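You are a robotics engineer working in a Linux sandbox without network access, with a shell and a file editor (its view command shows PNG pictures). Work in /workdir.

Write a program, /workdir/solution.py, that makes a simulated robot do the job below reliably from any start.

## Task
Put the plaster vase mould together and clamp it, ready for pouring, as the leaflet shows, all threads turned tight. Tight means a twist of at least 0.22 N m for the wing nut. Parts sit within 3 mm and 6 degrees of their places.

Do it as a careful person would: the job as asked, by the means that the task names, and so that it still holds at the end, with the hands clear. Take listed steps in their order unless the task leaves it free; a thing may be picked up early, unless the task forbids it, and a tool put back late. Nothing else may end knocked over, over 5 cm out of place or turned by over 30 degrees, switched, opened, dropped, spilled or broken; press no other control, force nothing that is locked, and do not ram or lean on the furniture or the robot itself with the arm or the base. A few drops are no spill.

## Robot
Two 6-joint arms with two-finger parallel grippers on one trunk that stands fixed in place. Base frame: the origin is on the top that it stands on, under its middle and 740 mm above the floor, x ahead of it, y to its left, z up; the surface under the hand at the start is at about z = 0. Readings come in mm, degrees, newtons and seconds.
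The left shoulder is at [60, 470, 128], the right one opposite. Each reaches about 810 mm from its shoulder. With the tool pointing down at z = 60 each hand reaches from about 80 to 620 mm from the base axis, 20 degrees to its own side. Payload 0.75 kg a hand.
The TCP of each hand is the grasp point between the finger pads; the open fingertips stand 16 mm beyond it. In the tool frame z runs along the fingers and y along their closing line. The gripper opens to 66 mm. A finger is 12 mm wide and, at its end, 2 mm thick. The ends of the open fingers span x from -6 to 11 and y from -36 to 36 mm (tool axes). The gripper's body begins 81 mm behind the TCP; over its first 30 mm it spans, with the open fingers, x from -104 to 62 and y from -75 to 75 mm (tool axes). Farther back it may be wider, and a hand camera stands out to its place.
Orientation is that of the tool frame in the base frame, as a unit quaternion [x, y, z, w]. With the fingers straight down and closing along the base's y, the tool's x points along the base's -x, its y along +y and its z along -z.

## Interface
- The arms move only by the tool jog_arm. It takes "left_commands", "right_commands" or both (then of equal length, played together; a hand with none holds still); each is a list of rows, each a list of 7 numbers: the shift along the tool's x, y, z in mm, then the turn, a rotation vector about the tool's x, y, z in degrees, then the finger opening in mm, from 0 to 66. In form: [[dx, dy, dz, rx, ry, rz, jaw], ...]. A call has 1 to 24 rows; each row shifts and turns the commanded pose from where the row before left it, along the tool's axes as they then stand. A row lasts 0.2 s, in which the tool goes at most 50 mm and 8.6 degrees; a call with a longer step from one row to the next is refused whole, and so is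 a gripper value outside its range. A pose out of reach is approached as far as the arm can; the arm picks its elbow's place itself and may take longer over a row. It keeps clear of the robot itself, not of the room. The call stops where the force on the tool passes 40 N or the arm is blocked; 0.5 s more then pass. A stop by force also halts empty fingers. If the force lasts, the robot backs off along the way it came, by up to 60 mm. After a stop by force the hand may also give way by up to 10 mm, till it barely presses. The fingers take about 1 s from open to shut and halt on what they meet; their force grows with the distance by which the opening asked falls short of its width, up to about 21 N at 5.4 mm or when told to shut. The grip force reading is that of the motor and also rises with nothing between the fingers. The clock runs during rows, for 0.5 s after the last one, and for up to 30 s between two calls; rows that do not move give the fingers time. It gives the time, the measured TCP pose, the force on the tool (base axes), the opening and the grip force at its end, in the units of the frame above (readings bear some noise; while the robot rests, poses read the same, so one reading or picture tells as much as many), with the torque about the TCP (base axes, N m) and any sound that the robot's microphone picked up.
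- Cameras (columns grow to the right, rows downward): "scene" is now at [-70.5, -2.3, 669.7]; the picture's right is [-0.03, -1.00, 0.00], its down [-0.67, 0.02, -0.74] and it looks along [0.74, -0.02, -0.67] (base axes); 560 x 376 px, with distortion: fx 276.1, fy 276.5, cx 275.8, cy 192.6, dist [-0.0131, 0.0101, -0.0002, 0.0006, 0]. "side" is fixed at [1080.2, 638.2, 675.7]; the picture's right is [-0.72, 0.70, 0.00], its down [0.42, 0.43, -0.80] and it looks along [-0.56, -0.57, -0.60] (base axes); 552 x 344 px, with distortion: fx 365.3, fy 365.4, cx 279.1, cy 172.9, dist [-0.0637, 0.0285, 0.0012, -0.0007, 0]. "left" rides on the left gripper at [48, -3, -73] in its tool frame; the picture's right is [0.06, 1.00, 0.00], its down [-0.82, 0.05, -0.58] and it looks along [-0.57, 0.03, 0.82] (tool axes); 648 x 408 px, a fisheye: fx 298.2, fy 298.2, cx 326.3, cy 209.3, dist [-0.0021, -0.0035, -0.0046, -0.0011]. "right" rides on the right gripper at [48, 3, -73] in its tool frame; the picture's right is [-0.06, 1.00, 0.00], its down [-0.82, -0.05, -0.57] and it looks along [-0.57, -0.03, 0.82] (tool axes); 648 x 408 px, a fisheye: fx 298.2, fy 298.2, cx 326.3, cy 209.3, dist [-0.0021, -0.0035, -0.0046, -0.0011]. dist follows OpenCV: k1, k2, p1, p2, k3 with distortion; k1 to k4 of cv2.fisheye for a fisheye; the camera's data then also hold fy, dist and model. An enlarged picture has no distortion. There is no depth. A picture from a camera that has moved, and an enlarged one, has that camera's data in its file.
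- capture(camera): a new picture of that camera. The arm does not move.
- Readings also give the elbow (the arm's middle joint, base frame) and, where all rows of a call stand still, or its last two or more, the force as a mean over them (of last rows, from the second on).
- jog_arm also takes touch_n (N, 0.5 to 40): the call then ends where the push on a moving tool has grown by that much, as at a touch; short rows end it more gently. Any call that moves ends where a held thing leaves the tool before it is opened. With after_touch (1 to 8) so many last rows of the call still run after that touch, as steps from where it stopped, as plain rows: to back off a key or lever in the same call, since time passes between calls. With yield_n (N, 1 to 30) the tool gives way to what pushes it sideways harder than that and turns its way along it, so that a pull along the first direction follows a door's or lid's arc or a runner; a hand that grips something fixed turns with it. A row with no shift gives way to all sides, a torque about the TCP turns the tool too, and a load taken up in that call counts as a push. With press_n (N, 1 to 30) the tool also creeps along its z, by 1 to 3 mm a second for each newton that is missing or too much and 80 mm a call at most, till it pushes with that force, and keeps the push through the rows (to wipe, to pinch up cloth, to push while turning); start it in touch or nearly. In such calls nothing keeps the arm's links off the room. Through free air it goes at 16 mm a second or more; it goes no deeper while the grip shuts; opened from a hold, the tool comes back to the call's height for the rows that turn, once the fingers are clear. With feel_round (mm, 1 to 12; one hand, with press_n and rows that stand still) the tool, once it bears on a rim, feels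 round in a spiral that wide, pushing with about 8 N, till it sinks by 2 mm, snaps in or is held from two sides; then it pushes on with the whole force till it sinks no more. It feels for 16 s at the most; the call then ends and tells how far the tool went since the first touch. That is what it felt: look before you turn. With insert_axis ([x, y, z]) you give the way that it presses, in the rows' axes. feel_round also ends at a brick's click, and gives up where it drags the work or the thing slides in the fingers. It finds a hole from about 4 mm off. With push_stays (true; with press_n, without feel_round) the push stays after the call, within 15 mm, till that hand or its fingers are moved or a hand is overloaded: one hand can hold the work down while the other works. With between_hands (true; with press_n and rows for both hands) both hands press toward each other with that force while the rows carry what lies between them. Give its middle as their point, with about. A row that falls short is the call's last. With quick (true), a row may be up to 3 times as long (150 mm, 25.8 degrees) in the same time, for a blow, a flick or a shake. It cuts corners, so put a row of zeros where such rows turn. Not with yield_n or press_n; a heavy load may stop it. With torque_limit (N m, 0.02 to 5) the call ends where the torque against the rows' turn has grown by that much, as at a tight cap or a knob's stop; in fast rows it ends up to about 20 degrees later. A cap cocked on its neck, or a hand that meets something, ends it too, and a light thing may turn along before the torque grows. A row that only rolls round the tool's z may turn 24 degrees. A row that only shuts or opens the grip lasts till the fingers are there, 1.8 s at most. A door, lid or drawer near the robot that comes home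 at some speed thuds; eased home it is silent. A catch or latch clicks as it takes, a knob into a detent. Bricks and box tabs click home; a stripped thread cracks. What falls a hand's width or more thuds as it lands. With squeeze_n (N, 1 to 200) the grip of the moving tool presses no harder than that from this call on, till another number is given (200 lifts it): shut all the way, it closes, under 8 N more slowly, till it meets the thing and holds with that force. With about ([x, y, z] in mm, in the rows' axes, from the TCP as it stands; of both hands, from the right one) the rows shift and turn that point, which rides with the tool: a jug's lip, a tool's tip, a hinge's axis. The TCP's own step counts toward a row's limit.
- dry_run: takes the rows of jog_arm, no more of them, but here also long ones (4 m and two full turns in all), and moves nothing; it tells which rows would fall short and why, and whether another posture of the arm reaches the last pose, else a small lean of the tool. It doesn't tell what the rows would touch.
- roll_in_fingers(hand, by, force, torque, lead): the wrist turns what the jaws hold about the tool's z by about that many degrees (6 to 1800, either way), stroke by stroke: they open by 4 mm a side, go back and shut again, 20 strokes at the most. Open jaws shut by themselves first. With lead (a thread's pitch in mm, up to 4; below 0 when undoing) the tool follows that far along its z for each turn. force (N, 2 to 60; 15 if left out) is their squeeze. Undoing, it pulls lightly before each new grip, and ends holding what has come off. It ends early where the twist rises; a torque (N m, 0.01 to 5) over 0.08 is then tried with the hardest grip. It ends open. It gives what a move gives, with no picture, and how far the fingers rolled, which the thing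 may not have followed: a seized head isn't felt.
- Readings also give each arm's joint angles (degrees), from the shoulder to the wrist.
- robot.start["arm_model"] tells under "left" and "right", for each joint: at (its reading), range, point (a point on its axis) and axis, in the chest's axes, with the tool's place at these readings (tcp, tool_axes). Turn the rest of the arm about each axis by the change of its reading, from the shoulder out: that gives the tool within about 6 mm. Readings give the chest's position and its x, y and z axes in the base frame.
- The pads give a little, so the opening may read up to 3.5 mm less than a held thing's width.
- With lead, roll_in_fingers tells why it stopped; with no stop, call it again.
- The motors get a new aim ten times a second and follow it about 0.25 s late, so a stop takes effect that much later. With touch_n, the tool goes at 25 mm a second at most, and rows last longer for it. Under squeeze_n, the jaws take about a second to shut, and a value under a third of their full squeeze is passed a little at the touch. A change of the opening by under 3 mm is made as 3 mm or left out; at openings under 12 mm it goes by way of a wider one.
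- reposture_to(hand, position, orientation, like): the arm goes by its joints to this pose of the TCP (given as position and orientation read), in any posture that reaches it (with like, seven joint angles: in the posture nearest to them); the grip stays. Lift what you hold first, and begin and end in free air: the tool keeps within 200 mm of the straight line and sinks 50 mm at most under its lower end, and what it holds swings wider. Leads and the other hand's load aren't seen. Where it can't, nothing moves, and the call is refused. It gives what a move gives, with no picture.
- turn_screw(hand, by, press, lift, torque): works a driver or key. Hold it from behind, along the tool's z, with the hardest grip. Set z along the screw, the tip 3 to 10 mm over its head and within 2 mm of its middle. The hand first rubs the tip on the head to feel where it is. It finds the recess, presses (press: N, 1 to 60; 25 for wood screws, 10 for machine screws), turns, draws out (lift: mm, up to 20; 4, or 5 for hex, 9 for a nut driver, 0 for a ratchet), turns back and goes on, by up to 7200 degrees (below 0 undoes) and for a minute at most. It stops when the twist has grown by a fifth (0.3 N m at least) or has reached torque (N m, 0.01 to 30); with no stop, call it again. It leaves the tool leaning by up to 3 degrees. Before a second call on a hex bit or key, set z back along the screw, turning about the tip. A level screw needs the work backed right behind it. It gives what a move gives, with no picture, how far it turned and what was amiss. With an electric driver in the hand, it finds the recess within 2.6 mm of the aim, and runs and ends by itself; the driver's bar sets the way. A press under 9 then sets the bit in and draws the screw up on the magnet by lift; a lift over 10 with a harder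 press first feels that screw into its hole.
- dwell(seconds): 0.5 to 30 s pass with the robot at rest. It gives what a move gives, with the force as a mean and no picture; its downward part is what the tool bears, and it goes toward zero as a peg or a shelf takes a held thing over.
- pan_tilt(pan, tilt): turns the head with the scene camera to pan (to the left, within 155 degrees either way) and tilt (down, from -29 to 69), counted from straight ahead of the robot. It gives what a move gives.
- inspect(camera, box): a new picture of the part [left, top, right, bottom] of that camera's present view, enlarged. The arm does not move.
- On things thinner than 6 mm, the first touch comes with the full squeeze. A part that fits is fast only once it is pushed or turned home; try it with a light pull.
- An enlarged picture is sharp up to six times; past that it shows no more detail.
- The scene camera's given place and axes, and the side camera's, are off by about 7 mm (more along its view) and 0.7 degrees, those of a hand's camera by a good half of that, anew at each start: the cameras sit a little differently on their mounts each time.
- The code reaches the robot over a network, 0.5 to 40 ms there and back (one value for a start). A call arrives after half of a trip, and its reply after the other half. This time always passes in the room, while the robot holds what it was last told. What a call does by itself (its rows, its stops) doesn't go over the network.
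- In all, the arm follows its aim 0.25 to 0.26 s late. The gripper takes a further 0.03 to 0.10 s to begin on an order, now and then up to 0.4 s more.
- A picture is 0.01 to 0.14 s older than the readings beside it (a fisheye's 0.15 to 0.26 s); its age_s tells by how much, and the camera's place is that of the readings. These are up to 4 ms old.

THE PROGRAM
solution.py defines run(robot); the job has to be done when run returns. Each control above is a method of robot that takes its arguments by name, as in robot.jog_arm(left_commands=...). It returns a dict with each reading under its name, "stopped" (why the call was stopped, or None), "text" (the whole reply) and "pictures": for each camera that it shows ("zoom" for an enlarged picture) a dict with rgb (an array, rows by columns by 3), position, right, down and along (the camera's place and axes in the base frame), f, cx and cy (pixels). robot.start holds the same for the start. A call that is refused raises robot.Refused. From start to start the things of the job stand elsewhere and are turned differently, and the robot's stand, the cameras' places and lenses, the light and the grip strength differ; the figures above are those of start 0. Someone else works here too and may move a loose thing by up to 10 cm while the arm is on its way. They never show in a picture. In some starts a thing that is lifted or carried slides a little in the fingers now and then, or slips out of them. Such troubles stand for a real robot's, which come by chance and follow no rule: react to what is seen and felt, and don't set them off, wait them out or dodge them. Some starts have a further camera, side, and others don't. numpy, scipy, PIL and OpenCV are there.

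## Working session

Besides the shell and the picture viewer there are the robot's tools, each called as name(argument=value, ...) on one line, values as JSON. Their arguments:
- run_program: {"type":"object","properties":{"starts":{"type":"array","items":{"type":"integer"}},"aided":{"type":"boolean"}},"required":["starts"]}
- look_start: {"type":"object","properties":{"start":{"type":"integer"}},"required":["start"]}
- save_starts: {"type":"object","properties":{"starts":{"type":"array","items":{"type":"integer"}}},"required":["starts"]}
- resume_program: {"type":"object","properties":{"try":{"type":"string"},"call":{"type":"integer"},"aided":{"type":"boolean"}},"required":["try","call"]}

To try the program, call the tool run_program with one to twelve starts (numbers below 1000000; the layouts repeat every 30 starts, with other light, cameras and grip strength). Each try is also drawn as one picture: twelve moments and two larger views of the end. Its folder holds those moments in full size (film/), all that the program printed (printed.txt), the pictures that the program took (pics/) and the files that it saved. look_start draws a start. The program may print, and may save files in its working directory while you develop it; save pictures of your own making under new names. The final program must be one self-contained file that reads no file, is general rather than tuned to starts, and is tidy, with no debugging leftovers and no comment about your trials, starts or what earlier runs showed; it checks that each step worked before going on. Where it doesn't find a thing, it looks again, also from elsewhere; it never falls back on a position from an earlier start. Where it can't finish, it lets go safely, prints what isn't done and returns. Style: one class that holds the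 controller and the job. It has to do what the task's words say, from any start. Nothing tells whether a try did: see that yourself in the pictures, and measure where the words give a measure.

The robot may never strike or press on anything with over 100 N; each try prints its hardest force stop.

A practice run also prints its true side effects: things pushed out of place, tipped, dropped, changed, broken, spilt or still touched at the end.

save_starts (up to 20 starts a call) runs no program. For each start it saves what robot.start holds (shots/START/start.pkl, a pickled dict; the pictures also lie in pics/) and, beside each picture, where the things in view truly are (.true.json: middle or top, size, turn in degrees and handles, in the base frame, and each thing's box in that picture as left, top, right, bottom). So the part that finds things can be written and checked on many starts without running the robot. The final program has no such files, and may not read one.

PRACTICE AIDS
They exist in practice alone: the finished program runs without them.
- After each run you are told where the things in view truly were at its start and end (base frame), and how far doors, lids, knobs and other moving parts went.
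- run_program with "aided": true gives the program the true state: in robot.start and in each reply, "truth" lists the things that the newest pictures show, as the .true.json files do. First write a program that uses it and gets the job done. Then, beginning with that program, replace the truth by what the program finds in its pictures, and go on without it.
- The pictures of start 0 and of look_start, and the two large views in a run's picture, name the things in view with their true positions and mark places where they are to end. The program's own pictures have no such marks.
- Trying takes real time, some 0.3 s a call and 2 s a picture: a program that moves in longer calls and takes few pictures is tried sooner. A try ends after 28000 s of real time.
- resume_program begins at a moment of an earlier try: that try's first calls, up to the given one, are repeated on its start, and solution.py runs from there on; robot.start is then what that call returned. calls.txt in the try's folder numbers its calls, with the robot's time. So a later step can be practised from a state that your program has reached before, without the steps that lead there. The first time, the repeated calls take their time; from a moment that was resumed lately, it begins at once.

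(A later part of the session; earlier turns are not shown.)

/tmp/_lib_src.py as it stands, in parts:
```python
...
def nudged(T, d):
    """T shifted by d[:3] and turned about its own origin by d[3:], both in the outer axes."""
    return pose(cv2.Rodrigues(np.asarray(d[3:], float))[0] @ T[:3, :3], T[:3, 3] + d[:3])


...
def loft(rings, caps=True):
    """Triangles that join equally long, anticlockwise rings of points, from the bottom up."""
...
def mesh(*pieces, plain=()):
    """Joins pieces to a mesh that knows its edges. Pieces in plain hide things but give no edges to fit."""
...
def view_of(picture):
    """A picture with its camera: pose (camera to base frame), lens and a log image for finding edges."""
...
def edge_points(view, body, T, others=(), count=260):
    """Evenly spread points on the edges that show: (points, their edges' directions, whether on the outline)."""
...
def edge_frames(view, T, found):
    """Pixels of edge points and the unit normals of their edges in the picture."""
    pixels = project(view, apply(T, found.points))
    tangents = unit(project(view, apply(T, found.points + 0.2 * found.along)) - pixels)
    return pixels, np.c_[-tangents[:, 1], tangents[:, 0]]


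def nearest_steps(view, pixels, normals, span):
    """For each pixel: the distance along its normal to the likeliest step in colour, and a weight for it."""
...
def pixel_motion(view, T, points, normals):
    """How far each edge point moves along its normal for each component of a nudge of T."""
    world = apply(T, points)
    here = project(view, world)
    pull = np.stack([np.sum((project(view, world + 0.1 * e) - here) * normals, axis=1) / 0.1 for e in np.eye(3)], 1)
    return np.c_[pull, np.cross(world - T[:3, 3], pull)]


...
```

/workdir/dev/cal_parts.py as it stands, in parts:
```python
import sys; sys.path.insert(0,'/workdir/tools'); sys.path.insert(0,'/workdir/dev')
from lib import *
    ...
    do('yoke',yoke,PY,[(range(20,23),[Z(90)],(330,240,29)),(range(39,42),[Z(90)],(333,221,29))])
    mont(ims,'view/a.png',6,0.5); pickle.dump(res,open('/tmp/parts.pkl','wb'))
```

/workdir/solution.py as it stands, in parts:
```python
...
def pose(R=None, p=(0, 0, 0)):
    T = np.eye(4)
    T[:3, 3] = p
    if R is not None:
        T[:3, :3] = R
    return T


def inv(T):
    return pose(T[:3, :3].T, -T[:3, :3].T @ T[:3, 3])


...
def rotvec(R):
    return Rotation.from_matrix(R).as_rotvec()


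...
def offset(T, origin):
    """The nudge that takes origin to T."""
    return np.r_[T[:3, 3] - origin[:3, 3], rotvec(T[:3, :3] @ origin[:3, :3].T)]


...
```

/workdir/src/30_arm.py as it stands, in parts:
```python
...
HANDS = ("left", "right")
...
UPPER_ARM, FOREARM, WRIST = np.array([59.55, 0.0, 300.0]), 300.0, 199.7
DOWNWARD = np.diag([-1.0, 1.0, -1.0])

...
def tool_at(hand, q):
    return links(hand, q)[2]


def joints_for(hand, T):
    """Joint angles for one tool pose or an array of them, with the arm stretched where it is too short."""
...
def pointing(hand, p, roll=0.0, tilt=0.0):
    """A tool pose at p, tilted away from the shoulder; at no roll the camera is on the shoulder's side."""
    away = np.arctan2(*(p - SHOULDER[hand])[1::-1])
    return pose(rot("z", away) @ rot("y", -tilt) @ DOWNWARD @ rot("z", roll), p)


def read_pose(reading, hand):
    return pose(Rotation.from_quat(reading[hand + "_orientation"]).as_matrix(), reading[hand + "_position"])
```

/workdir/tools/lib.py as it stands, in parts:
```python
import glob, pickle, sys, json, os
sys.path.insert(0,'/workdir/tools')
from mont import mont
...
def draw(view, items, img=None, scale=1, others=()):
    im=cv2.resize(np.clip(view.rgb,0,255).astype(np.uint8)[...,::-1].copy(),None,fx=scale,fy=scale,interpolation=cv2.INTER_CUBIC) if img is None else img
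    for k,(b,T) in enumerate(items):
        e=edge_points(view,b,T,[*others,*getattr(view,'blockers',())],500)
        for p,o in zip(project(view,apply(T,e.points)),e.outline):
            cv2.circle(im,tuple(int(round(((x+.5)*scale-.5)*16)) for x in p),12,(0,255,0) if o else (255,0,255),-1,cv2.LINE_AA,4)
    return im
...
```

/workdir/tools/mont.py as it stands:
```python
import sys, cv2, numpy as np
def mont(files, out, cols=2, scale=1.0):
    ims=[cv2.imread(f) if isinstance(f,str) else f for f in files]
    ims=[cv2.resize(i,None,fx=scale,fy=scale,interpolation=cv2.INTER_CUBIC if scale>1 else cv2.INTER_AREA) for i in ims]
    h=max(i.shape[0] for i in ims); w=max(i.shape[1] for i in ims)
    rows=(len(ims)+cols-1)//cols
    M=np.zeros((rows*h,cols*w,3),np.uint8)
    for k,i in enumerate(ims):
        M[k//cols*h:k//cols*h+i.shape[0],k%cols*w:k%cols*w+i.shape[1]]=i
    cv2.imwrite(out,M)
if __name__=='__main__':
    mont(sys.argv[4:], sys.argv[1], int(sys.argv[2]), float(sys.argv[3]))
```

```bash
cd /workdir && python -c "import matplotlib; print(matplotlib.__version__)"; cat > tools/plot.py <<'E'
import cv2, numpy as np
COL=[(200,0,0),(0,0,220),(0,150,0),(0,140,220),(180,0,180),(90,90,90)]
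def plot(series,title='',size=(480,320),lim=None):
    im=np.full((size[1],size[0],3),255,np.uint8)
    X=np.concatenate([np.asarray(s[0],float) for s in series]); Y=np.concatenate([np.asarray(s[1],float) for s in series])
    x0,x1,y0,y1=lim or (X.min(),X.max(),Y.min(),Y.max())
    f=lambda x,y:(int(30+(x-x0)/(x1-x0+1e-9)*(size[0]-40)),int(size[1]-20-(y-y0)/(y1-y0+1e-9)*(size[1]-40)))
    cv2.line(im,f(x0,0),f(x1,0),(200,200,200)); cv2.line(im,f(0,y0),f(0,y1),(200,200,200))
    for k,(x,y) in enumerate(series):
        P=[f(a,b) for a,b in zip(x,y)]
        for a,b in zip(P,P[1:]): cv2.line(im,a,b,COL[k%6],1,cv2.LINE_AA)
        for a in P: cv2.circle(im,a,2,COL[k%6],-1)
    cv2.putText(im,f'{title} x {x0:.2f}..{x1:.2f} y {y0:.2f}..{y1:.2f}',(5,14),0,.45,(0,0,0),1,cv2.LINE_AA)
    return im
E
cat > /tmp/g.py <<'E'
import sys; sys.path.insert(0,'/workdir/tools')
from lib import *
from plot import plot
ims=[]
for s in (0,3):
    L=pickle.load(open(f'runs/015_start{s}/data.pkl','rb')); q0=L[1][2]
    for j in range(6):
        ims.append(plot([([np.degrees(l[2]-q0)[j] for l in L if l[0]==t],[np.degrees(l[3]-l[2])[j] for l in L if l[0]==t]) for t in ('ramp0.12','ramp0.4')],f'j{j} q-cmd',(320,300)))
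    for l in L:
        if l[0].startswith('long') or l[0]=='wait':
            if l[0]!='wait': print(); print(l[0],end=' ')
            print(np.degrees(l[3]-l[2]),end=' ') if l[0]!='wait' or L.index(l) is None else None
        if False: pass
mont(ims,'view/a.png',6)
E
sed -i "s/print(np.degrees(l\[3\]-l\[2\]),end=' ') if .*/print(np.degrees(l[3]-l[2]),end=' ')/" /tmp/g.py; python /tmp/g.py
```

```text
long3 [-0.16 -0.59 -0.06 -0.06  0.8  -0.63] [-0.17 -0.54 -0.09 -0.01  0.88 -0.63] [-0.16 -0.55 -0.03 -0.02  0.83 -0.62] [-0.2  -0.46 -0.17  0.03  0.98 -0.67] 
long3 [ 0.15  1.82 -0.63  0.14  2.04 -0.08] [ 0.18  1.77 -0.69  0.05  1.93 -0.09] [ 0.19  1.69 -0.61  0.01  1.81 -0.07] [ 0.17  1.72 -0.73  0.02  1.91 -0.1 ] 
long3 [-0.05 -0.49 -0.61 -0.27  1.33 -0.63] [-0.08 -0.41 -0.57 -0.07  1.38 -0.68] [-0.08 -0.42 -0.51 -0.07  1.33 -0.67] [-0.04 -0.32 -0.67 -0.14  1.54 -0.59] 
long3 [ 0.31  0.65  1.13  0.28  0.9  -0.05] [ 0.3   0.62  0.84  0.26  1.1  -0.21] [ 0.32  0.54  0.93  0.21  0.99 -0.19] [ 0.31  0.6   0.74  0.22  1.12 -0.2 ] 
long6 [-0.23 -0.63 -0.01 -0.26  0.63 -0.58] [-0.2  -0.63  0.06 -0.11  0.61 -0.56] [-0.21 -0.56 -0.01 -0.06  0.72 -0.57] [-0.21 -0.58  0.05 -0.06  0.67 -0.57] 
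long6 [ 0.09  1.23 -0.15  0.18  1.88 -0.18] [ 0.08  1.25 -0.26  0.18  1.97 -0.19] [ 0.06  1.16 -0.14  0.15  1.84 -0.22] [ 0.05  1.18 -0.23  0.15  1.91 -0.23] 
long6 [-0.39 -0.42 -0.53 -0.07  1.36 -0.62] [-0.41 -0.37 -0.56 -0.02  1.44 -0.64] [-0.41 -0.4  -0.47 -0.02  1.38 -0.64] [-0.37 -0.3  -0.57 -0.08  1.52 -0.61] 
long6 [ 0.16  1.39  0.04 -0.01  1.74 -0.06] [ 0.16  1.33  0.09 -0.05  1.63 -0.1 ] [ 0.17  1.42 -0.11 -0.05  1.73 -0.09] [ 0.18  1.36 -0.05 -0.09  1.63 -0.08] 
long14 [-0.23 -0.51 -0.2  -0.23  1.05 -0.47] [-0.23 -0.46 -0.21 -0.18  1.12 -0.43] [-0.22 -0.47 -0.13 -0.18  1.05 -0.42] [-0.21 -0.49 -0.09 -0.18  1.02 -0.41] 
long14 [ 0.11  1.01  0.74  0.43  1.14 -0.51] [ 0.12  0.94  0.79  0.39  1.04 -0.5 ] [ 0.1   0.95  0.7   0.4   1.12 -0.52] [ 0.09  0.98  0.61  0.4   1.19 -0.53] 
long14 [-0.25 -0.69  0.63 -0.07  0.46 -0.62] [-0.18 -0.48  0.62 -0.15  0.67 -0.55] [-0.18 -0.48  0.64 -0.15  0.65 -0.55] [-0.18 -0.47  0.63 -0.15  0.64 -0.54] 
long14 [ 0.04  1.27  0.33  0.43  1.54 -0.7 ] [ 0.01  1.31  0.19  0.44  1.64 -0.73] [-0.01  1.24  0.24  0.33  1.34 -0.74] [-0.02  1.26  0.15  0.33  1.41 -0.75] 
long3 [-0.07 -0.21 -0.44 -0.34  1.03 -0.41] [-0.08 -0.17 -0.4  -0.29  1.06 -0.42] [-0.05 -0.18 -0.34 -0.29  1.01 -0.4 ] [-0.05 -0.22 -0.27 -0.29  0.98 -0.4 ] 
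long3 [ 0.32  1.71 -0.36  0.29  1.69 -0.05] [ 0.28  1.72 -0.53  0.3   1.48 -0.24] [ 0.29  1.66 -0.45  0.26  1.36 -0.23] [ 0.28  1.65 -0.47  0.26  1.39 -0.24] 
long3 [ 0.13 -0.42 -0.3  -0.33  0.84 -0.46] [ 0.13 -0.37 -0.25 -0.04  1.12 -0.58] [ 0.13 -0.37 -0.23 -0.04  1.1  -0.58] [ 0.14 -0.38 -0.17 -0.04  1.06 -0.57] 
long3 [ 0.54  1.04 -0.04  0.09  1.98  0.16] [0.52 0.93 0.12 0.13 1.68 0.14] [0.51 0.95 0.05 0.13 1.73 0.13] [0.5  0.94 0.03 0.13 1.76 0.12] 
long6 [-0.01 -0.32 -0.67 -0.33  1.11 -0.34] [-0.   -0.28 -0.63 -0.14  1.2  -0.24] [-0.   -0.31 -0.57 -0.14  1.16 -0.24] [-0.   -0.31 -0.53 -0.14  1.13 -0.24] 
long6 [ 0.44  1.18 -0.05  0.2   1.71 -0.05] [ 0.4   1.18 -0.17  0.28  1.66 -0.13] [ 0.42  1.1  -0.08  0.23  1.55 -0.11] [ 0.41  1.09 -0.13  0.24  1.6  -0.12] 
long6 [-0.23 -0.37 -0.32  0.05  0.8  -0.59] [-0.17 -0.35 -0.32 -0.06  0.82 -0.53] [-0.17 -0.37 -0.26 -0.06  0.77 -0.52] [-0.15 -0.37 -0.24 -0.06  0.75 -0.51] 
long6 [ 0.27  1.06  0.5   0.44  1.19 -0.1 ] [0.28 1.1  0.37 0.42 1.28 0.01] [0.37 1.07 0.35 0.25 1.26 0.11] [0.36 1.09 0.28 0.26 1.31 0.1 ] 
long14 [-0.28 -0.31 -0.09 -0.3   0.54 -0.89] [-0.26 -0.27  0.24 -0.12  0.59 -0.89] [-0.26 -0.3   0.31 -0.12  0.55 -0.89] [-0.27 -0.22  0.19 -0.07  0.69 -0.89] 
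long14 [ 0.24  1.15  0.4   0.25  1.03 -0.12] [ 0.23  1.16  0.34  0.28  1.06 -0.29] [ 0.23  1.16  0.3   0.28  1.1  -0.29] [ 0.23  1.21  0.16  0.28  1.2  -0.29] 
long14 [-0.21 -0.26  0.03 -0.12  0.79 -0.82] [-0.16 -0.27  0.18 -0.19  0.79 -0.78] [-0.15 -0.28  0.22 -0.19  0.76 -0.77] [-0.14 -0.29  0.28 -0.19  0.71 -0.76] 
long14 [ 0.36  1.19  0.47  0.27  1.02 -0.  ] [ 0.3   1.2   0.4   0.39  1.04 -0.07] [ 0.3   1.2   0.36  0.39  1.08 -0.07] [ 0.29  1.22  0.29  0.39  1.13 -0.08] Traceback (most recent call last):
  File "<string>", line 1, in <module>
    import matplotlib; print(matplotlib.__version__)
    ^^^^^^^^^^^^^^^^^
ModuleNotFoundError: No module named 'matplotlib'
```

View /workdir/view/a.png

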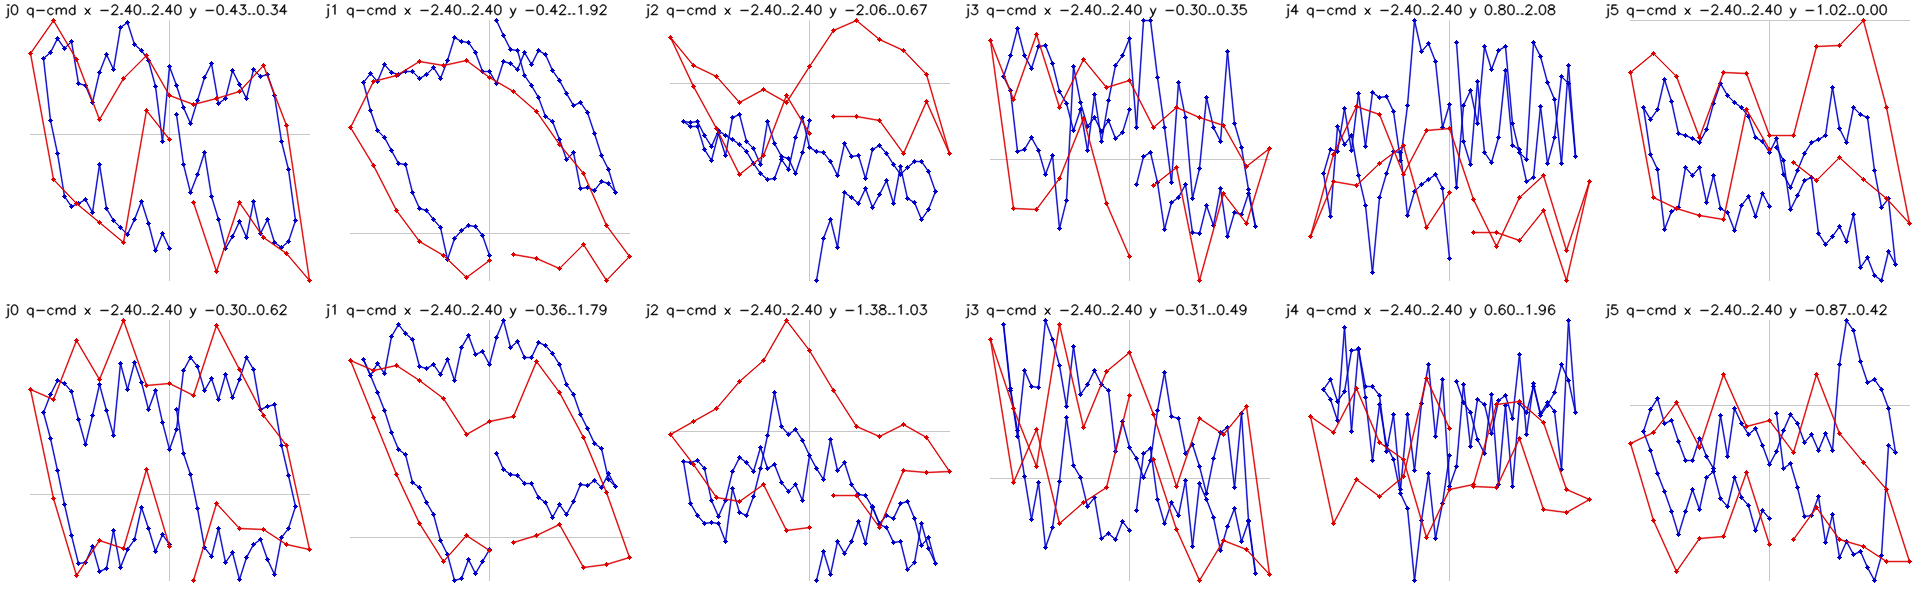

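```bash
cd /workdir && cat > /tmp/g.py <<'E'
import sys; sys.path.insert(0,'/workdir/tools')
from lib import *
L=pickle.load(open(f'runs/015_start0/data.pkl','rb'))
def show(l):
    r=l[4]; j=np.delete(r['right_joint angles'],2)
    print(l[0][:8].ljust(8),np.array(r['right_position'])-tool_at('right',l[2])[:3,3],'ik-j',np.degrees(l[3])-j,'j-cmd',j-np.degrees(l[2]),r['right_wrist_force'])
for l in L[1:26]: show(l)
for l in L[98:118]: show(l)
E
python /tmp/g.py
```

```text
move     [ 0.3  2.3 -7.5] ik-j [-0.    0.02 -0.08 -0.   -0.02 -0.05] j-cmd [ 0.21  2.05 -1.97 -0.1   2.12 -0.2 ] [5.9, 6.6, 0.9]
ramp0.12 [ 1.29  1.7  -5.98] ik-j [-0.03 -0.01 -0.07 -0.04 -0.03  0.02] j-cmd [ 0.09  1.93 -1.99 -0.02  2.   -0.52] [6.0, 6.3, 1.0]
ramp0.12 [ 2.08  1.02 -6.96] ik-j [-0.05 -0.03  0.08  0.05 -0.2   0.09] j-cmd [-0.03  1.81 -1.71 -0.04  1.68 -0.64] [7.2, 6.1, 2.8]
ramp0.12 [ 2.28  0.24 -6.96] ik-j [-0.02 -0.03  0.   -0.02 -0.09  0.01] j-cmd [-0.15  1.69 -1.43  0.04  1.46 -0.76] [8.0, 6.0, 2.0]
ramp0.12 [ 1.79  0.07 -5.36] ik-j [-0.04  0.07 -0.07  0.02  0.04 -0.01] j-cmd [-0.07  1.57 -1.65 -0.08  1.74 -0.68] [6.8, 4.7, 1.7]
ramp0.12 [ 1.   -0.49 -6.47] ik-j [ 0.04 -0.03  0.02  0.03 -0.09 -0.03] j-cmd [-0.09  1.45 -1.17 -0.2   1.52 -0.6 ] [5.1, 4.1, 0.9]
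ramp0.12 [ 1.82 -0.93 -5.38] ik-j [ 0.03  0.01 -0.11  0.01 -0.02  0.1 ] j-cmd [-0.21  1.33 -1.09 -0.12  1.4  -0.72] [9.6, 7.5, 2.5]
ramp0.12 [ 1.95 -1.57 -4.11] ik-j [-0.02  0.01 -0.05  0.15  0.02  0.  ] j-cmd [-0.23  1.21 -1.21 -0.24  1.48 -0.84] [8.2, 7.4, 2.8]
ramp0.12 [ 1.08 -3.3  -3.64] ik-j [ 0.02 -0.03  0.03  0.1  -0.03 -0.02] j-cmd [-0.35  1.09 -1.13 -0.16  1.86 -0.86] [-3.0, -3.2, -3.0]
ramp0.12 [ 2.52 -2.02 -1.98] ik-j [-0.03  0.04 -0.05  0.    0.02  0.03] j-cmd [-0.27  0.97 -1.25 -0.18  1.44 -0.88] [5.7, 5.2, 2.3]
ramp0.12 [ 1.86 -2.13 -1.32] ik-j [ 0.04 -0.    0.01  0.02 -0.08  0.09] j-cmd [-0.29  0.85 -1.17 -0.2   1.52 -0.9 ] [2.4, 1.0, 0.9]
ramp0.12 [ 1.91 -2.33 -0.47] ik-j [ 0.01 -0.07  0.07  0.01 -0.11  0.15] j-cmd [-0.31  0.73 -1.09 -0.12  1.4  -1.02] [3.8, 4.1, 1.2]
ramp0.12 [ 1.96 -1.22  0.26] ik-j [ 0.04  0.12 -0.25 -0.02  0.12  0.07] j-cmd [-0.23  0.61 -1.01 -0.14  1.18 -0.84] [3.6, 3.3, 1.6]
ramp0.12 [ 0.32 -3.6   0.8 ] ik-j [-0.04 -0.08  0.06  0.09 -0.1  -0.01] j-cmd [-0.25  0.49 -0.93 -0.16  1.76 -0.96] [-3.8, -5.3, -1.0]
ramp0.12 [ 1.88 -2.07  2.72] ik-j [-0.08  0.05 -0.06  0.09  0.04 -0.05] j-cmd [-0.17  0.37 -1.15 -0.28  1.34 -0.88] [3.0, 1.4, 3.0]
ramp0.12 [ 1.95 -2.53  3.14] ik-j [-0.02  0.04  0.02  0.07 -0.02 -0.01] j-cmd [-0.29  0.35 -1.27 -0.2   1.52 -1.  ] [0.6, -1.4, 1.6]
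ramp0.12 [ 1.82 -2.88  3.34] ik-j [-0.02  0.04 -0.14 -0.02  0.01 -0.  ] j-cmd [-0.31  0.43 -1.29 -0.12  1.8  -1.02] [-2.7, -5.1, 0.1]
ramp0.12 [ 1.4  -2.82  2.94] ik-j [ 0.02  0.04 -0.01  0.06 -0.01  0.03] j-cmd [-0.33  0.41 -1.31 -0.14  1.78 -0.94] [-2.7, -2.5, -0.1]
ramp0.12 [ 1.59 -2.26  2.74] ik-j [ 0.   -0.02 -0.01  0.1  -0.05 -0.1 ] j-cmd [-0.25  0.39 -1.13 -0.26  1.46 -0.86] [3.0, 3.4, 3.3]
ramp0.12 [-1.1  -2.72 -0.26] ik-j [ 0.03 -0.03  0.09  0.07 -0.12  0.04] j-cmd [-0.13  0.61 -1.01 -0.14  1.98 -0.74] [-7.8, -7.7, -3.0]
ramp0.12 [-0.88 -0.98 -1.86] ik-j [-0.01 -0.02  0.17  0.05 -0.23 -0.12] j-cmd [-0.01  0.73 -0.99 -0.02  1.6  -0.62] [2.2, 1.6, 0.3]
ramp0.12 [-2.55 -0.73 -3.56] ik-j [ 0.01  0.05 -0.05 -0.01 -0.03 -0.09] j-cmd [ 0.11  0.85 -0.77  0.1   1.72 -0.5 ] [-1.7, -0.4, -1.2]
ramp0.12 [-3.32  0.13 -4.88] ik-j [-0.05  0.12 -0.23  0.05  0.13  0.1 ] j-cmd [ 0.23  0.97 -0.65  0.22  1.64 -0.48] [0.5, 0.0, -1.4]
ramp0.12 [-2.78 -0.5  -5.3 ] ik-j [ 0.02  0.09 -0.23  0.01  0.15 -0.01] j-cmd [ 0.15  1.09 -0.73  0.04  1.76 -0.36] [-0.4, 0.3, -1.4]
ramp0.12 [-3.44 -0.72 -5.74] ik-j [-0.07 -0.05 -0.05  0.02 -0.01 -0.  ] j-cmd [ 0.27  1.21 -0.81  0.06  1.98 -0.34] [-4.5, -3.0, -3.0]
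long3    [-0.92 -3.28  5.18] ik-j [ 0.03 -0.04  0.1   0.04 -0.12  0.07] j-cmd [-0.19 -0.55 -0.17 -0.1   0.92 -0.7 ] [0.2, 0.8, 2.5]
wait     [-1.12 -3.28  4.88] ik-j [ 0.03  0.02  0.08 -0.01 -0.04  0.07] j-cmd [-0.19 -0.55 -0.17  0.    0.92 -0.7 ] [0.7, 0.8, 3.3]
wait     [-1.22 -3.28  4.68] ik-j [ 0.04  0.    0.04 -0.02 -0.09  0.08] j-cmd [-0.19 -0.55 -0.07  0.    0.92 -0.7 ] [1.3, 1.1, 2.9]
wait     [-1.02 -3.38  4.58] ik-j [-0.01  0.1  -0.1   0.03  0.06  0.03] j-cmd [-0.19 -0.55 -0.07  0.    0.92 -0.7 ] [0.5, 0.1, 3.0]
long3    [ -2.7   -0.04 -14.2 ] ik-j [-0.05  0.08 -0.07  0.04  0.02  0.02] j-cmd [ 0.21  1.75 -0.57  0.1   2.02 -0.1 ] [-0.5, -0.3, -3.1]
wait     [ -2.3    0.26 -13.3 ] ik-j [-0.03  0.03 -0.03 -0.05 -0.09  0.11] j-cmd [ 0.21  1.75 -0.67  0.1   2.02 -0.2 ] [-1.1, -0.3, -4.9]
wait     [ -2.3    0.26 -13.  ] ik-j [-0.01 -0.05  0.16 -0.09 -0.21  0.13] j-cmd [ 0.21  1.75 -0.77  0.1   2.02 -0.2 ] [0.1, -0.1, -4.4]
wait     [ -2.1    0.16 -12.6 ] ik-j [-0.04 -0.02  0.04 -0.08 -0.11  0.1 ] j-cmd [ 0.21  1.75 -0.77  0.1   2.02 -0.2 ] [0.5, 1.1, -4.1]
long3    [-1.02 -2.98  7.18] ik-j [ 0.05 -0.04  0.06 -0.17 -0.09  0.07] j-cmd [-0.09 -0.45 -0.67 -0.1   1.42 -0.7 ] [1.6, -0.2, 2.0]
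wait     [-1.42 -2.88  6.28] ik-j [ 0.01 -0.05 -0.01  0.03 -0.04  0.02] j-cmd [-0.09 -0.35 -0.57 -0.1   1.42 -0.7 ] [2.3, 0.4, 3.3]
wait     [-1.52 -2.88  6.08] ik-j [ 0.02 -0.07  0.05  0.03 -0.09  0.03] j-cmd [-0.09 -0.35 -0.57 -0.1   1.42 -0.7 ] [2.1, 0.9, 3.5]
wait     [-1.62 -2.88  5.98] ik-j [ 0.05  0.04 -0.1  -0.04  0.11  0.11] j-cmd [-0.09 -0.35 -0.57 -0.1   1.42 -0.7 ] [0.4, 0.8, 3.2]
long3    [ -6.3   -0.74 -13.5 ] ik-j [ 0.    0.    0.   -0.02 -0.12 -0.05] j-cmd [ 0.31  0.65  1.13  0.3   1.02 -0.  ] [-0.1, -0.5, -3.0]
wait     [ -6.1   -0.74 -11.7 ] ik-j [-0.   -0.02  0.01  0.06 -0.12 -0.01] j-cmd [ 0.31  0.65  0.83  0.2   1.22 -0.2 ] [-1.3, 0.5, -5.4]
wait     [ -6.1   -0.74 -11.4 ] ik-j [ 0.01 -0.1   0.19  0.01 -0.23  0.01] j-cmd [ 0.31  0.65  0.73  0.2   1.22 -0.2 ] [-2.0, -0.8, -5.1]
wait     [ -5.9   -0.64 -10.9 ] ik-j [ 0.01 -0.04  0.    0.02 -0.1  -0.  ] j-cmd [ 0.31  0.65  0.73  0.2   1.22 -0.2 ] [-0.6, -1.3, -4.1]
long6    [ 0.28 -3.88  5.28] ik-j [-0.04  0.02  0.05  0.04 -0.1   0.02] j-cmd [-0.19 -0.65 -0.07 -0.3   0.72 -0.6 ] [1.0, 0.8, 3.5]
wait     [-0.42 -3.48  4.88] ik-j [-0.01 -0.07  0.03 -0.01 -0.11  0.04] j-cmd [-0.19 -0.55  0.03 -0.1   0.72 -0.6 ] [1.3, 1.1, 2.8]
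wait     [-0.52 -3.48  4.68] ik-j [-0.02 -0.01 -0.05  0.04 -0.    0.03] j-cmd [-0.19 -0.55  0.03 -0.1   0.72 -0.6 ] [0.3, -0.6, 2.8]
wait     [-0.62 -3.48  4.48] ik-j [-0.01 -0.02  0.02  0.04 -0.05  0.03] j-cmd [-0.19 -0.55  0.03 -0.1   0.72 -0.6 ] [0.6, 1.3, 3.2]
```

```bash
cd /workdir && python - <<'E'
s=open('src/30_arm.py').read()
s=s[:s.index('def read_pose')]+'''def read_joints(reading, hand):
    """Joint angles from a reading: the orientation from its joints, the place from its finer TCP position."""
    q = rad(np.delete(reading[hand + "_joint angles"], 2)) * JOINT_SIGNS[hand]
    return joints_for(hand, pose(tool_at(hand, q)[:3, :3], reading[hand + "_position"]))
'''
s=s.replace('DOWNWARD =','JOINT_SIGNS = {"left": np.array([-1, 1, 1, -1, 1, -1]), "right": np.ones(6)}\nDOWNWARD =')
open('src/30_arm.py','w').write(s)
E
cat > dev/t2.py <<'E'
import pickle
D=rad([.25,.8,.6,.22,.3,.35])
class M:
    def __init__(s,robot):
        s.r=robot; s.cmd={h:pose(DOWNWARD,robot.start[h+'_position']) for h in HANDS}; s.log=[]
    def play(s,h,Q):
        rows=[]
        for q in Q:
            T=tool_at(h,q); D=inv(s.cmd[h])@T; rows.append([*map(float,D[:3,3]),*map(float,np.degrees(rotvec(D[:3,:3]))),66]); s.cmd[h]=T
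        for i in range(0,len(rows),24):
            r=s.r.jog_arm(**{h+'_commands':rows[i:i+24]})
            if r['stopped']: print(r['stopped'])
        return read_joints(r,h)
    def line(s,h,q1,n=None):
        q0=joints_for(h,s.cmd[h]); n=n or int(np.abs(q1-q0).max()/.04)+1
        return [q0+(q1-q0)*i/n for i in range(1,n+1)]
def run(robot):
    m=M(robot); h='right'; rng=np.random.default_rng(0)
    m.play('left',m.line('left',joints_for('left',pointing('left',np.array([350,330,230.])))))
    P=np.array([420,-110,200.]); q0=joints_for(h,pointing(h,P,0,rad(15))); m.play(h,m.line(h,q0))
    S=np.array([1,1,-1,1,1,1])
    def dith(c,seq): return [c+a*S*D for a in seq]
    A=[1.4,-1.3,1.2,-1.05,.9,-.75,.6,-.4,0]
    B=[1.3,1.3,-1.2,-1.2,1.05,1.05,-.9,-.9,.7,.7,-.5,-.5,0]
    C=[2,-1.8,1.6,-1.4,1.2,-1,.8,-.6,0]
    bias=q0-m.play(h,dith(q0,A)); print(np.degrees(bias))
    for trial in range(10):
        for var in ('int','jump','A','B','C'):
            T=pointing(h,P+rng.uniform(-15,15,3),rng.uniform(-.2,.2),rad(15+rng.uniform(-2,2))); qt=joints_for(h,T)
            seq=dict(A=A,B=B,C=C).get(var); c=qt+bias
            q=read_joints(robot.dwell(seconds=.5),h) if trial==0 and var=='int' else q
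            if seq: q=m.play(h,m.line(h,c,4)+dith(c,seq))
            else: c=c+D*np.clip((qt-q)/rad(.2),-1,1); q=m.play(h,m.line(h,c,4)+[c])
            E=[offset(tool_at(h,q),T)]; J=[q-qt]
            for k in range(3):
                e=qt-q
                if var=='int': c=c+e; q=m.play(h,[c,c])
                elif var=='jump':
                    c=np.where(np.abs(e)<rad(.06),c,np.where(np.sign(e)==np.sign(c-bias-q),c+e,qt+bias+D*np.sign(e))); q=m.play(h,[c,c])
                else: c=c+.7*e; q=m.play(h,dith(c,seq))
                E.append(offset(tool_at(h,q),T)); J.append(q-qt)
            m.log.append((var,np.array(E),np.array(J)))
    pickle.dump(m.log,open('data.pkl','wb'))
E
cat src/*.py dev/t2.py > solution.py
cat > /tmp/g.py <<'E'
import sys,glob,pickle,numpy as np
np.set_printoptions(precision=2, suppress=True, linewidth=200)
for f in sorted(glob.glob(f'runs/{sys.argv[1]}_*/data.pkl')):
    L=pickle.load(open(f,'rb')); print(f)
    for v in dict.fromkeys(l[0] for l in L):
        E=np.array([l[1] for l in L if l[0]==v]); J=np.degrees(np.array([l[2] for l in L if l[0]==v]))
        print(v.ljust(5),'xy',np.sqrt((E[...,:2]**2).sum(2).mean(0)),'z',np.sqrt((E[...,2]**2).mean(0)),'J first',J[:,0].std(0),'last',np.sqrt((J[:,-1]**2).mean(0)))
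E
```

```text
(no output)
```

run_program(starts=[3,15], aided=true)

```text
start 3: the program ran to its end; ended at 434 s after 204 calls; force stops 0; side effects: none; picture: runs/016_start3/film.png
truly, at the start (base frame, mm): mould base middle [425.0, -30.0, 81.0], turned 90.0 degrees; plaster mould side middle [438.0, -204.0, 50.0], turned -167.0 degrees; plaster mould side middle [313.0, -107.0, 50.0], turned 158.0 degrees; plaster mould side middle [324.0, -207.0, 50.0], turned 54.0 degrees; plaster mould side middle [395.0, -422.0, 50.0], turned -99.0 degrees; mould hoop middle [575.0, 173.0, 20.0], turned 138.0 degrees; plaster mould collar middle [526.0, 371.0, 21.0], turned 24.0 degrees; wooden yoke middle [330.0, 240.0, 29.0], turned 90.0 degrees; slip funnel middle [415.0, 315.0, 41.0], turned 90.0 degrees; wing nut middle [627.0, 26.0, 10.0], turned -65.0 degrees; wing nut middle [405.0, 225.0, 23.0], turned 90.0 degrees; vase mould leaflet middle [164.0, -4.0, 133.0], turned 89.0 degrees; mould ware board middle [455.0, -30.0, 16.0], turned 90.0 degrees
truly, at the end (base frame, mm): mould base middle [425.0, -30.0, 81.0], turned 90.0 degrees; plaster mould side middle [438.0, -204.0, 50.0], turned -167.0 degrees; plaster mould side middle [313.0, -107.0, 50.0], turned 158.0 degrees; plaster mould side middle [324.0, -207.0, 50.0], turned 54.0 degrees; plaster mould side middle [395.0, -422.0, 50.0], turned -99.0 degrees; mould hoop middle [575.0, 173.0, 20.0], turned 138.0 degrees; plaster mould collar middle [526.0, 371.0, 21.0], turned 24.0 degrees; wooden yoke middle [330.0, 240.0, 29.0], turned 90.0 degrees; slip funnel middle [415.0, 315.0, 41.0], turned 90.0 degrees; wing nut middle [627.0, 26.0, 10.0], turned -65.0 degrees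; wing nut middle [405.0, 225.0, 23.0], turned 90.0 degrees; mould ware board middle [455.0, -30.0, 16.0], turned 90.0 degrees; vase mould leaflet middle [164.0, -4.0, 133.0], turned 89.0 degrees
[-0.22542294 -1.07960344  1.26374474  0.00599259 -1.88414262  0.1739529 ]

start 15: the program ran to its end; ended at 433 s after 204 calls; force stops 0; side effects: none; picture: runs/016_start15/film.png
truly, at the start (base frame, mm): mould base middle [425.0, 20.0, 81.0], turned 90.0 degrees; plaster mould side middle [592.0, 84.0, 50.0], turned 22.0 degrees; plaster mould side middle [498.0, -181.0, 50.0], turned 83.0 degrees; plaster mould side middle [291.0, -284.0, 50.0], turned 96.0 degrees; plaster mould side middle [439.0, -338.0, 50.0], turned 120.0 degrees; mould hoop middle [530.0, 220.0, 20.0], turned 90.0 degrees; plaster mould collar middle [587.0, 375.0, 21.0], turned 108.0 degrees; wooden yoke middle [330.0, 290.0, 29.0], turned 90.0 degrees; slip funnel middle [467.0, 323.0, 39.0], turned 50.0 degrees; wing nut middle [341.0, 428.0, 21.0], turned -93.0 degrees; wing nut middle [316.0, 91.0, 21.0], turned -113.0 degrees; vase mould leaflet middle [170.0, 20.0, 133.0], turned 90.0 degrees; mould ware board middle [455.0, 20.0, 16.0], turned 90.0 degrees
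truly, at the end (base frame, mm): mould base middle [425.0, 20.0, 81.0], turned 90.0 degrees; plaster mould side middle [592.0, 84.0, 50.0], turned 22.0 degrees; plaster mould side middle [498.0, -181.0, 50.0], turned 83.0 degrees; plaster mould side middle [291.0, -284.0, 50.0], turned 96.0 degrees; plaster mould side middle [439.0, -338.0, 50.0], turned 120.0 degrees; mould hoop middle [530.0, 220.0, 20.0], turned 90.0 degrees; plaster mould collar middle [587.0, 375.0, 21.0], turned 108.0 degrees; wooden yoke middle [330.0, 290.0, 29.0], turned 90.0 degrees; slip funnel middle [467.0, 323.0, 39.0], turned 50.0 degrees; wing nut middle [341.0, 428.0, 21.0], turned -93.0 degrees; wing nut middle [316.0, 91.0, 21.0], turned -113.0 degrees; mould ware board middle [455.0, 20.0, 16.0], turned 90.0 degrees; vase mould leaflet middle [170.0, 20.0, 133.0], turned 90.0 degrees
[-0.18468709 -1.1758659   1.28202416 -0.20361179 -1.70621198  0.41557856]
```

```bash
cd /workdir && python /tmp/g.py 016
```

```text
runs/016_start15/data.pkl
int   xy [1.63 1.63 1.69 1.25] z [1.16 2.11 2.16 2.28] J first [0.09 0.28 0.35 0.18 0.28 0.17] last [0.16 0.27 0.19 0.24 0.22 0.23]
jump  xy [2.02 1.82 1.11 1.19] z [1.44 1.38 0.96 0.62] J first [0.16 0.15 0.17 0.2  0.22 0.19] last [0.1  0.15 0.23 0.18 0.24 0.21]
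A     xy [2.2  1.08 0.97 1.02] z [2.4  0.93 0.73 0.55] J first [0.21 0.21 0.15 0.12 0.15 0.15] last [0.06 0.09 0.15 0.13 0.21 0.11]
B     xy [1.51 1.14 0.97 0.84] z [0.97 0.8  0.93 0.59] J first [0.08 0.15 0.24 0.14 0.22 0.18] last [0.06 0.11 0.15 0.11 0.19 0.16]
C     xy [1.36 1.07 0.85 0.97] z [1.8  0.74 0.5  0.36] J first [0.11 0.09 0.18 0.13 0.16 0.1 ] last [0.07 0.12 0.21 0.11 0.28 0.11]
runs/016_start3/data.pkl
int   xy [1.62 1.94 1.62 1.42] z [1.6  2.34 1.27 2.44] J first [0.09 0.28 0.44 0.09 0.36 0.16] last [0.09 0.32 0.33 0.14 0.2  0.22]
jump  xy [1.35 2.08 1.58 1.54] z [1.62 1.95 2.48 3.01] J first [0.11 0.17 0.34 0.21 0.39 0.17] last [0.08 0.26 0.59 0.2  0.34 0.29]
A     xy [1.78 1.03 1.57 1.16] z [2.9  1.6  1.19 1.98] J first [0.16 0.21 0.21 0.12 0.22 0.18] last [0.06 0.09 0.33 0.09 0.32 0.09]
B     xy [1.84 1.15 1.51 1.58] z [1.11 1.05 1.23 1.71] J first [0.11 0.13 0.36 0.15 0.3  0.19] last [0.11 0.23 0.35 0.17 0.38 0.21]
C     xy [1.54 1.31 1.31 1.23] z [2.76 1.1  1.15 1.49] J first [0.12 0.15 0.42 0.11 0.32 0.18] last [0.06 0.15 0.34 0.11 0.36 0.15]
```

```bash
cd /workdir && ls -la /tmp/baseobs.pkl /tmp/parts.pkl && python /tmp/c.py | grep -v 'off+flex ' | cut -c1-230; python - <<'E'
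import pickle
r=pickle.load(open('/tmp/parts.pkl','rb'))
for k,(P,o) in r.items(): print(k,{n:round(float(v),2) for n,v in P.items()})
D=pickle.load(open('/workdir/runs/009_start0/data.pkl','rb'))['pics']
print([(p['tag'],p['read'][p['cam']+'_opening']) for p in D if p['tag'].startswith('fing')])
E
```

```text
-rw-r--r-- 1 agent agent 166757739 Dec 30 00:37 /tmp/baseobs.pkl
-rw-r--r-- 1 agent agent 987642942 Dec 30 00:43 /tmp/parts.pkl
0 right off rms [1.23 1.01 1.33 0.41 0.22 0.18] dq [-1.7   1.25 -1.89  2.34  4.17  1.18] cam [ 3.43 -0.76 -6.46 -0.19 -0.23  0.03]  
0 right off+flex+basetilt rms [1.22 1.05 1.02 0.14 0.1  0.08] dq [-0.47  0.32 -1.35  2.06  3.99  2.22] cam [ 2.47  0.52 -6.58 -0.16  0.    0.03] [ 0.   -0.01  0.52  2.05  0.04 -0.  ] [ 9.33 -4.36 -1.07  0.17  0.56 -0.05]
0 left off rms [0.3  0.51 0.41 0.12 0.15 0.05] dq [ 0.64 -0.45  0.81 -1.65 -0.45 -0.75] cam [ 0.    0.89  3.4   0.26  0.14 -0.02]  
0 left off+flex+basetilt rms [0.22 0.2  0.31 0.07 0.14 0.04] dq [ 0.75 -0.21  0.38 -1.64 -0.35 -0.58] cam [ 0.1   1.12  1.68  0.26  0.12 -0.02] [-0.   -0.24 -0.19 -1.52 -1.3  -0.  ] [-2.71 -0.1  -1.32  0.23  0.3   0.08]
3 right off rms [0.62 1.08 0.95 0.18 0.26 0.11] dq [ 1.29 -0.4   0.67 -1.92 -2.04  2.1 ] cam [ 9.16  1.64 -8.46  0.17  0.16  0.02]  
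3 right off+flex+basetilt rms [0.35 0.48 0.2  0.08 0.17 0.06] dq [ 0.67 -0.89 -0.94 -1.86 -1.98  1.6 ] cam [ 9.2   0.41 -7.63  0.03  0.1   0.02] [-0.    0.31  1.84  3.31  0.72  0.  ] [-6.34  0.59  0.23 -0.56  0.47  0.07]
3 left off rms [0.64 0.41 0.51 0.23 0.8  0.17] dq [-1.75  0.33  0.2   4.6  -1.06  0.6 ] cam [-4.1   1.78 -0.45  0.15  0.07 -0.  ]  
3 left off+flex+basetilt rms [0.48 0.21 0.43 0.2  0.79 0.14] dq [-1.25 -0.31  0.9   4.36 -0.99  0.86] cam [-3.56  1.98 -1.3   0.18 -0.02  0.  ] [ 0.   -0.11 -1.37 -0.87  0.74  0.  ] [-1.48 -2.61 -1.44  0.65  0.19 -0.13]
15 right off rms [0.74 0.65 0.9  0.12 0.15 0.06] dq [-0.41 -0.81  1.19  2.12 -1.61 -2.27] cam [ 8.04  2.99 -2.27  0.75 -0.06 -0.05]  
15 right off+flex+basetilt rms [0.2  0.3  0.28 0.1  0.07 0.03] dq [-0.6  -0.86  0.06  2.27 -1.56 -2.5 ] cam [ 7.73  2.17 -3.09  0.67 -0.07 -0.05] [-0.    0.33  0.7   2.86 -2.47 -0.  ] [-3.96 -1.89  0.22 -0.42  0.2  -0.07]
15 left off rms [0.73 0.6  0.51 0.49 0.64 0.19] dq [ 1.87  0.1  -0.22 -3.63  2.04  0.94] cam [ 1.93  5.76 -1.21  0.2   0.25 -0.01]  
15 left off+flex+basetilt rms [0.68 0.23 0.44 0.4  0.57 0.07] dq [ 0.92 -0.46 -0.93 -3.37  2.27  0.22] cam [ 1.39  4.42 -1.13  0.03  0.29 -0.02] [-0.    0.18  1.8   0.57 -1.25  0.  ] [ 6.84  3.72 -1.16 -0.12  0.34  0.1 ]
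side {'R0': 51.0, 'R1': 48.01, 'R2': 46.09, 'zl': 32.07, 'ch': 2.92, 'r0': 21.12, 'r1': 27.04, 'r2': 27.98, 'r3': 26.0, 'r4': 21.98, 'r5': 22.91, 'fl': -0.32, 'gap': 0.34, 's0': 5.29, 's1': 3.23, 'sr': 34.94, 'ka': 21.19, 'kr': 40.16, 'k0': 5.52}
nut {'R': 8.5, 'H': 10.91, 'r': 4.29, 't': 1.66, 'a0': 8.48, 'a1': 3.35, 'b0': 18.69, 'b1': 8.02, 'c0': 20.64, 'c1': 20.63, 'd0': 13.03, 'd1': 21.69, 'e0': 6.02, 'e1': 10.79}
hoop {'r': 52.0, 'R': 52.0, 'H': 16.0, 'w': 6.26, 'L': 68.75, 'l0': -0.19, 'l1': 16.07}
collar {'r': 20.63, 'R': 47.0, 'H': 16.46}
funnel {'r0': 11.06, 'r1': 4.56, 'z1': 9.09, 'r2': 16.01, 'z2': 18.15, 'r3': 26.92, 'z3': 39.9, 'ri': 23.85}
yoke {'c': 8.03, 'd': 8.03, 'r': 11.79, 'h': 4.75, 'x': 78.07}
[('fing66', 66.0), ('fing40', 40.0), ('fing20', 20.0), ('fing0', 0.0), ('fing66', 66.0), ('fing40', 40.0), ('fing20', 20.0), ('fing0', 0.0)]
```

```bash
cd /workdir && rm /tmp/parts.pkl; df -h /tmp | tail -1; cat > dev/cal_finger.py <<'E'
import sys; sys.path.insert(0,'/workdir/tools'); sys.path.insert(0,'/workdir/dev')
from lib import *
def cam(p): 
    u,_,v=np.linalg.svd(np.c_[p['right'],p['down'],p['along']]); return pose(u@v,p['position'])
KM={(0,'right'):[2.47,0.52,-6.58,-0.16,0,0.03],(0,'left'):[0.1,1.12,1.68,0.26,0.12,-0.02],(3,'right'):[9.2,0.41,-7.63,0.03,0.1,0.02],(3,'left'):[-3.56,1.98,-1.3,0.18,-0.02,0],(15,'right'):[7.73,2.17,-3.09,0.67,-0.07,-0.05],(15,'left'):[1.39,4.42,-1.13,0.03,0.29,-0.02]}
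def fingers(P,w):
    g=P.get; pcs=[]
    for s in (1,-1):
        rings=[[(x,s*(w/2+y),z) for x,y in ((a,i),(b,j),(b,o),(a,p))[::s]] for z,a,b,i,j,o,p in ((-30,g('a1'),g('b1'),g('i1'),g('j1'),g('o1'),g('o1')),(g('z'),g('a0'),g('b0'),g('i0'),g('j0'),g('o0'),g('o0')))]
        pcs.append(loft(rings))
    m=mesh(*pcs); keep=m.points[m.edges][:,:,2].max(1)>0
    m.edges,m.pairs,m.sharp=m.edges[keep],m.pairs[keep],m.sharp[keep]; return m
P=dict(z=16,a0=-6,b0=6,i0=0,j0=0,o0=2,a1=-22,b1=22,i1=3,j1=3,o1=18)
sets=[]
for s in (0,3,15):
    D=pickle.load(open(f'runs/009_start{s}/data.pkl','rb'))['pics']
    for h in HANDS:
        V=[]
        Ms=[inv(tool_at(h,read_joints(p['read'],h)))@cam(p['pic']) for p in D if p['cam']==h and not p['tag'].startswith('fing')]; M=nudged(Ms[0],np.mean([offset(m,Ms[0]) for m in Ms],0))
        k=KM[s,h]; Mk=nudged(M,np.r_[k[:3],rad(k[3:])])
        for p in D:
            if p['tag'].startswith('fing') and p['cam']==h:
                v=view_of(p['pic']); v.pose=Mk; V.append((v,p['read'][h+'_opening']))
        sets.append([V,np.eye(4),(s,h)])
    del D
names=[n for n in P if n not in ('z',)]
for span in (25,25,16,16,10,10,6,6,4,4,3,3):
    N=len(names); H=np.zeros((N+6*len(sets),)*2); g=np.zeros(len(H)); sc=[]
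    for k,(V,T,_) in enumerate(sets):
        ix=np.r_[np.arange(N),N+6*k+np.arange(6)]
        for v,w in V[:3]:
            m=fingers(P,w); dm=[(fingers({**P,n:P[n]+.05},w).points-m.points)/.05 for n in names]
            e=edge_points(v,m,T,(),400); px,nr=edge_frames(v,T,e); gap,wt=nearest_steps(v,px,nr,span); wt=wt*e.outline
            J=pixel_motion(v,T,e.points,nr); ed=m.edges[e.edge]
            S=np.stack([np.sum(((d[ed[:,0]]*(1-e.part)+d[ed[:,1]]*e.part)@T[:3,:3].T)*J[:,:3],1) for d in dm],1)
            sc.append(np.mean((np.sqrt(wt)*np.exp(-(gap/1.5)**2))[e.outline])); wt=wt/(1+(gap/(span/2.5))**2)**2/10
            A=np.c_[S,J]; H[np.ix_(ix,ix)]+=A.T@(A*wt[:,None]); g[ix]+=A.T@(wt*gap)
        K=1/np.array([1,1,1,.004,.004,.01])**2; j=ix[N:]; H[j,j]+=K; g[j]-=K*offset(T,np.eye(4))
    H[np.arange(N),np.arange(N)]+=1
    d=np.linalg.solve(H,g)
    for n,x in zip(names,d): P[n]+=x
    for k,o in enumerate(sets): o[1]=nudged(o[1],d[N+6*k:N+6*k+6])
print({n:round(float(P[n]),2) for n in P}); print(np.round(sc,2))
for V,T,n in sets: o=offset(T,np.eye(4)); print(n,o[:3],np.degrees(o[3:]))
mont([draw(v,[(fingers(P,w),T)]) for V,T,_ in (sets[1],sets[2]) for v,w in V],'view/a.png',4,.7)
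E
python dev/cal_finger.py
```

```text
/dev/vda        252G  2.3G   79G   3% /
{'z': 16.0, 'a0': -1.26, 'b0': 8.65, 'i0': -0.1, 'j0': -0.05, 'o0': 1.53, 'a1': -18.07, 'b1': 17.59, 'i1': 4.62, 'j1': 3.0, 'o1': 22.55}
[0.92 0.98 0.97 0.98 0.99 0.98 0.96 0.98 0.97 0.98 0.98 0.97 0.97 0.97 0.96 0.98 0.98 0.97]
(0, 'left') [ 0.21  0.08 -0.63] [ 0.09 -0.03 -0.14]
(0, 'right') [-0.08 -0.38 -0.13] [-0.08  0.06 -0.19]
(3, 'left') [ 0.09 -0.05 -0.21] [ 0.13 -0.11  0.26]
(3, 'right') [-0.21  0.25  1.28] [-0.13  0.06 -0.04]
(15, 'left') [ 0.26 -0.23  0.71] [0.11 0.06 0.54]
(15, 'right') [-0.08 -0.05 -0.  ] [-0.1  -0.05  0.17]
```

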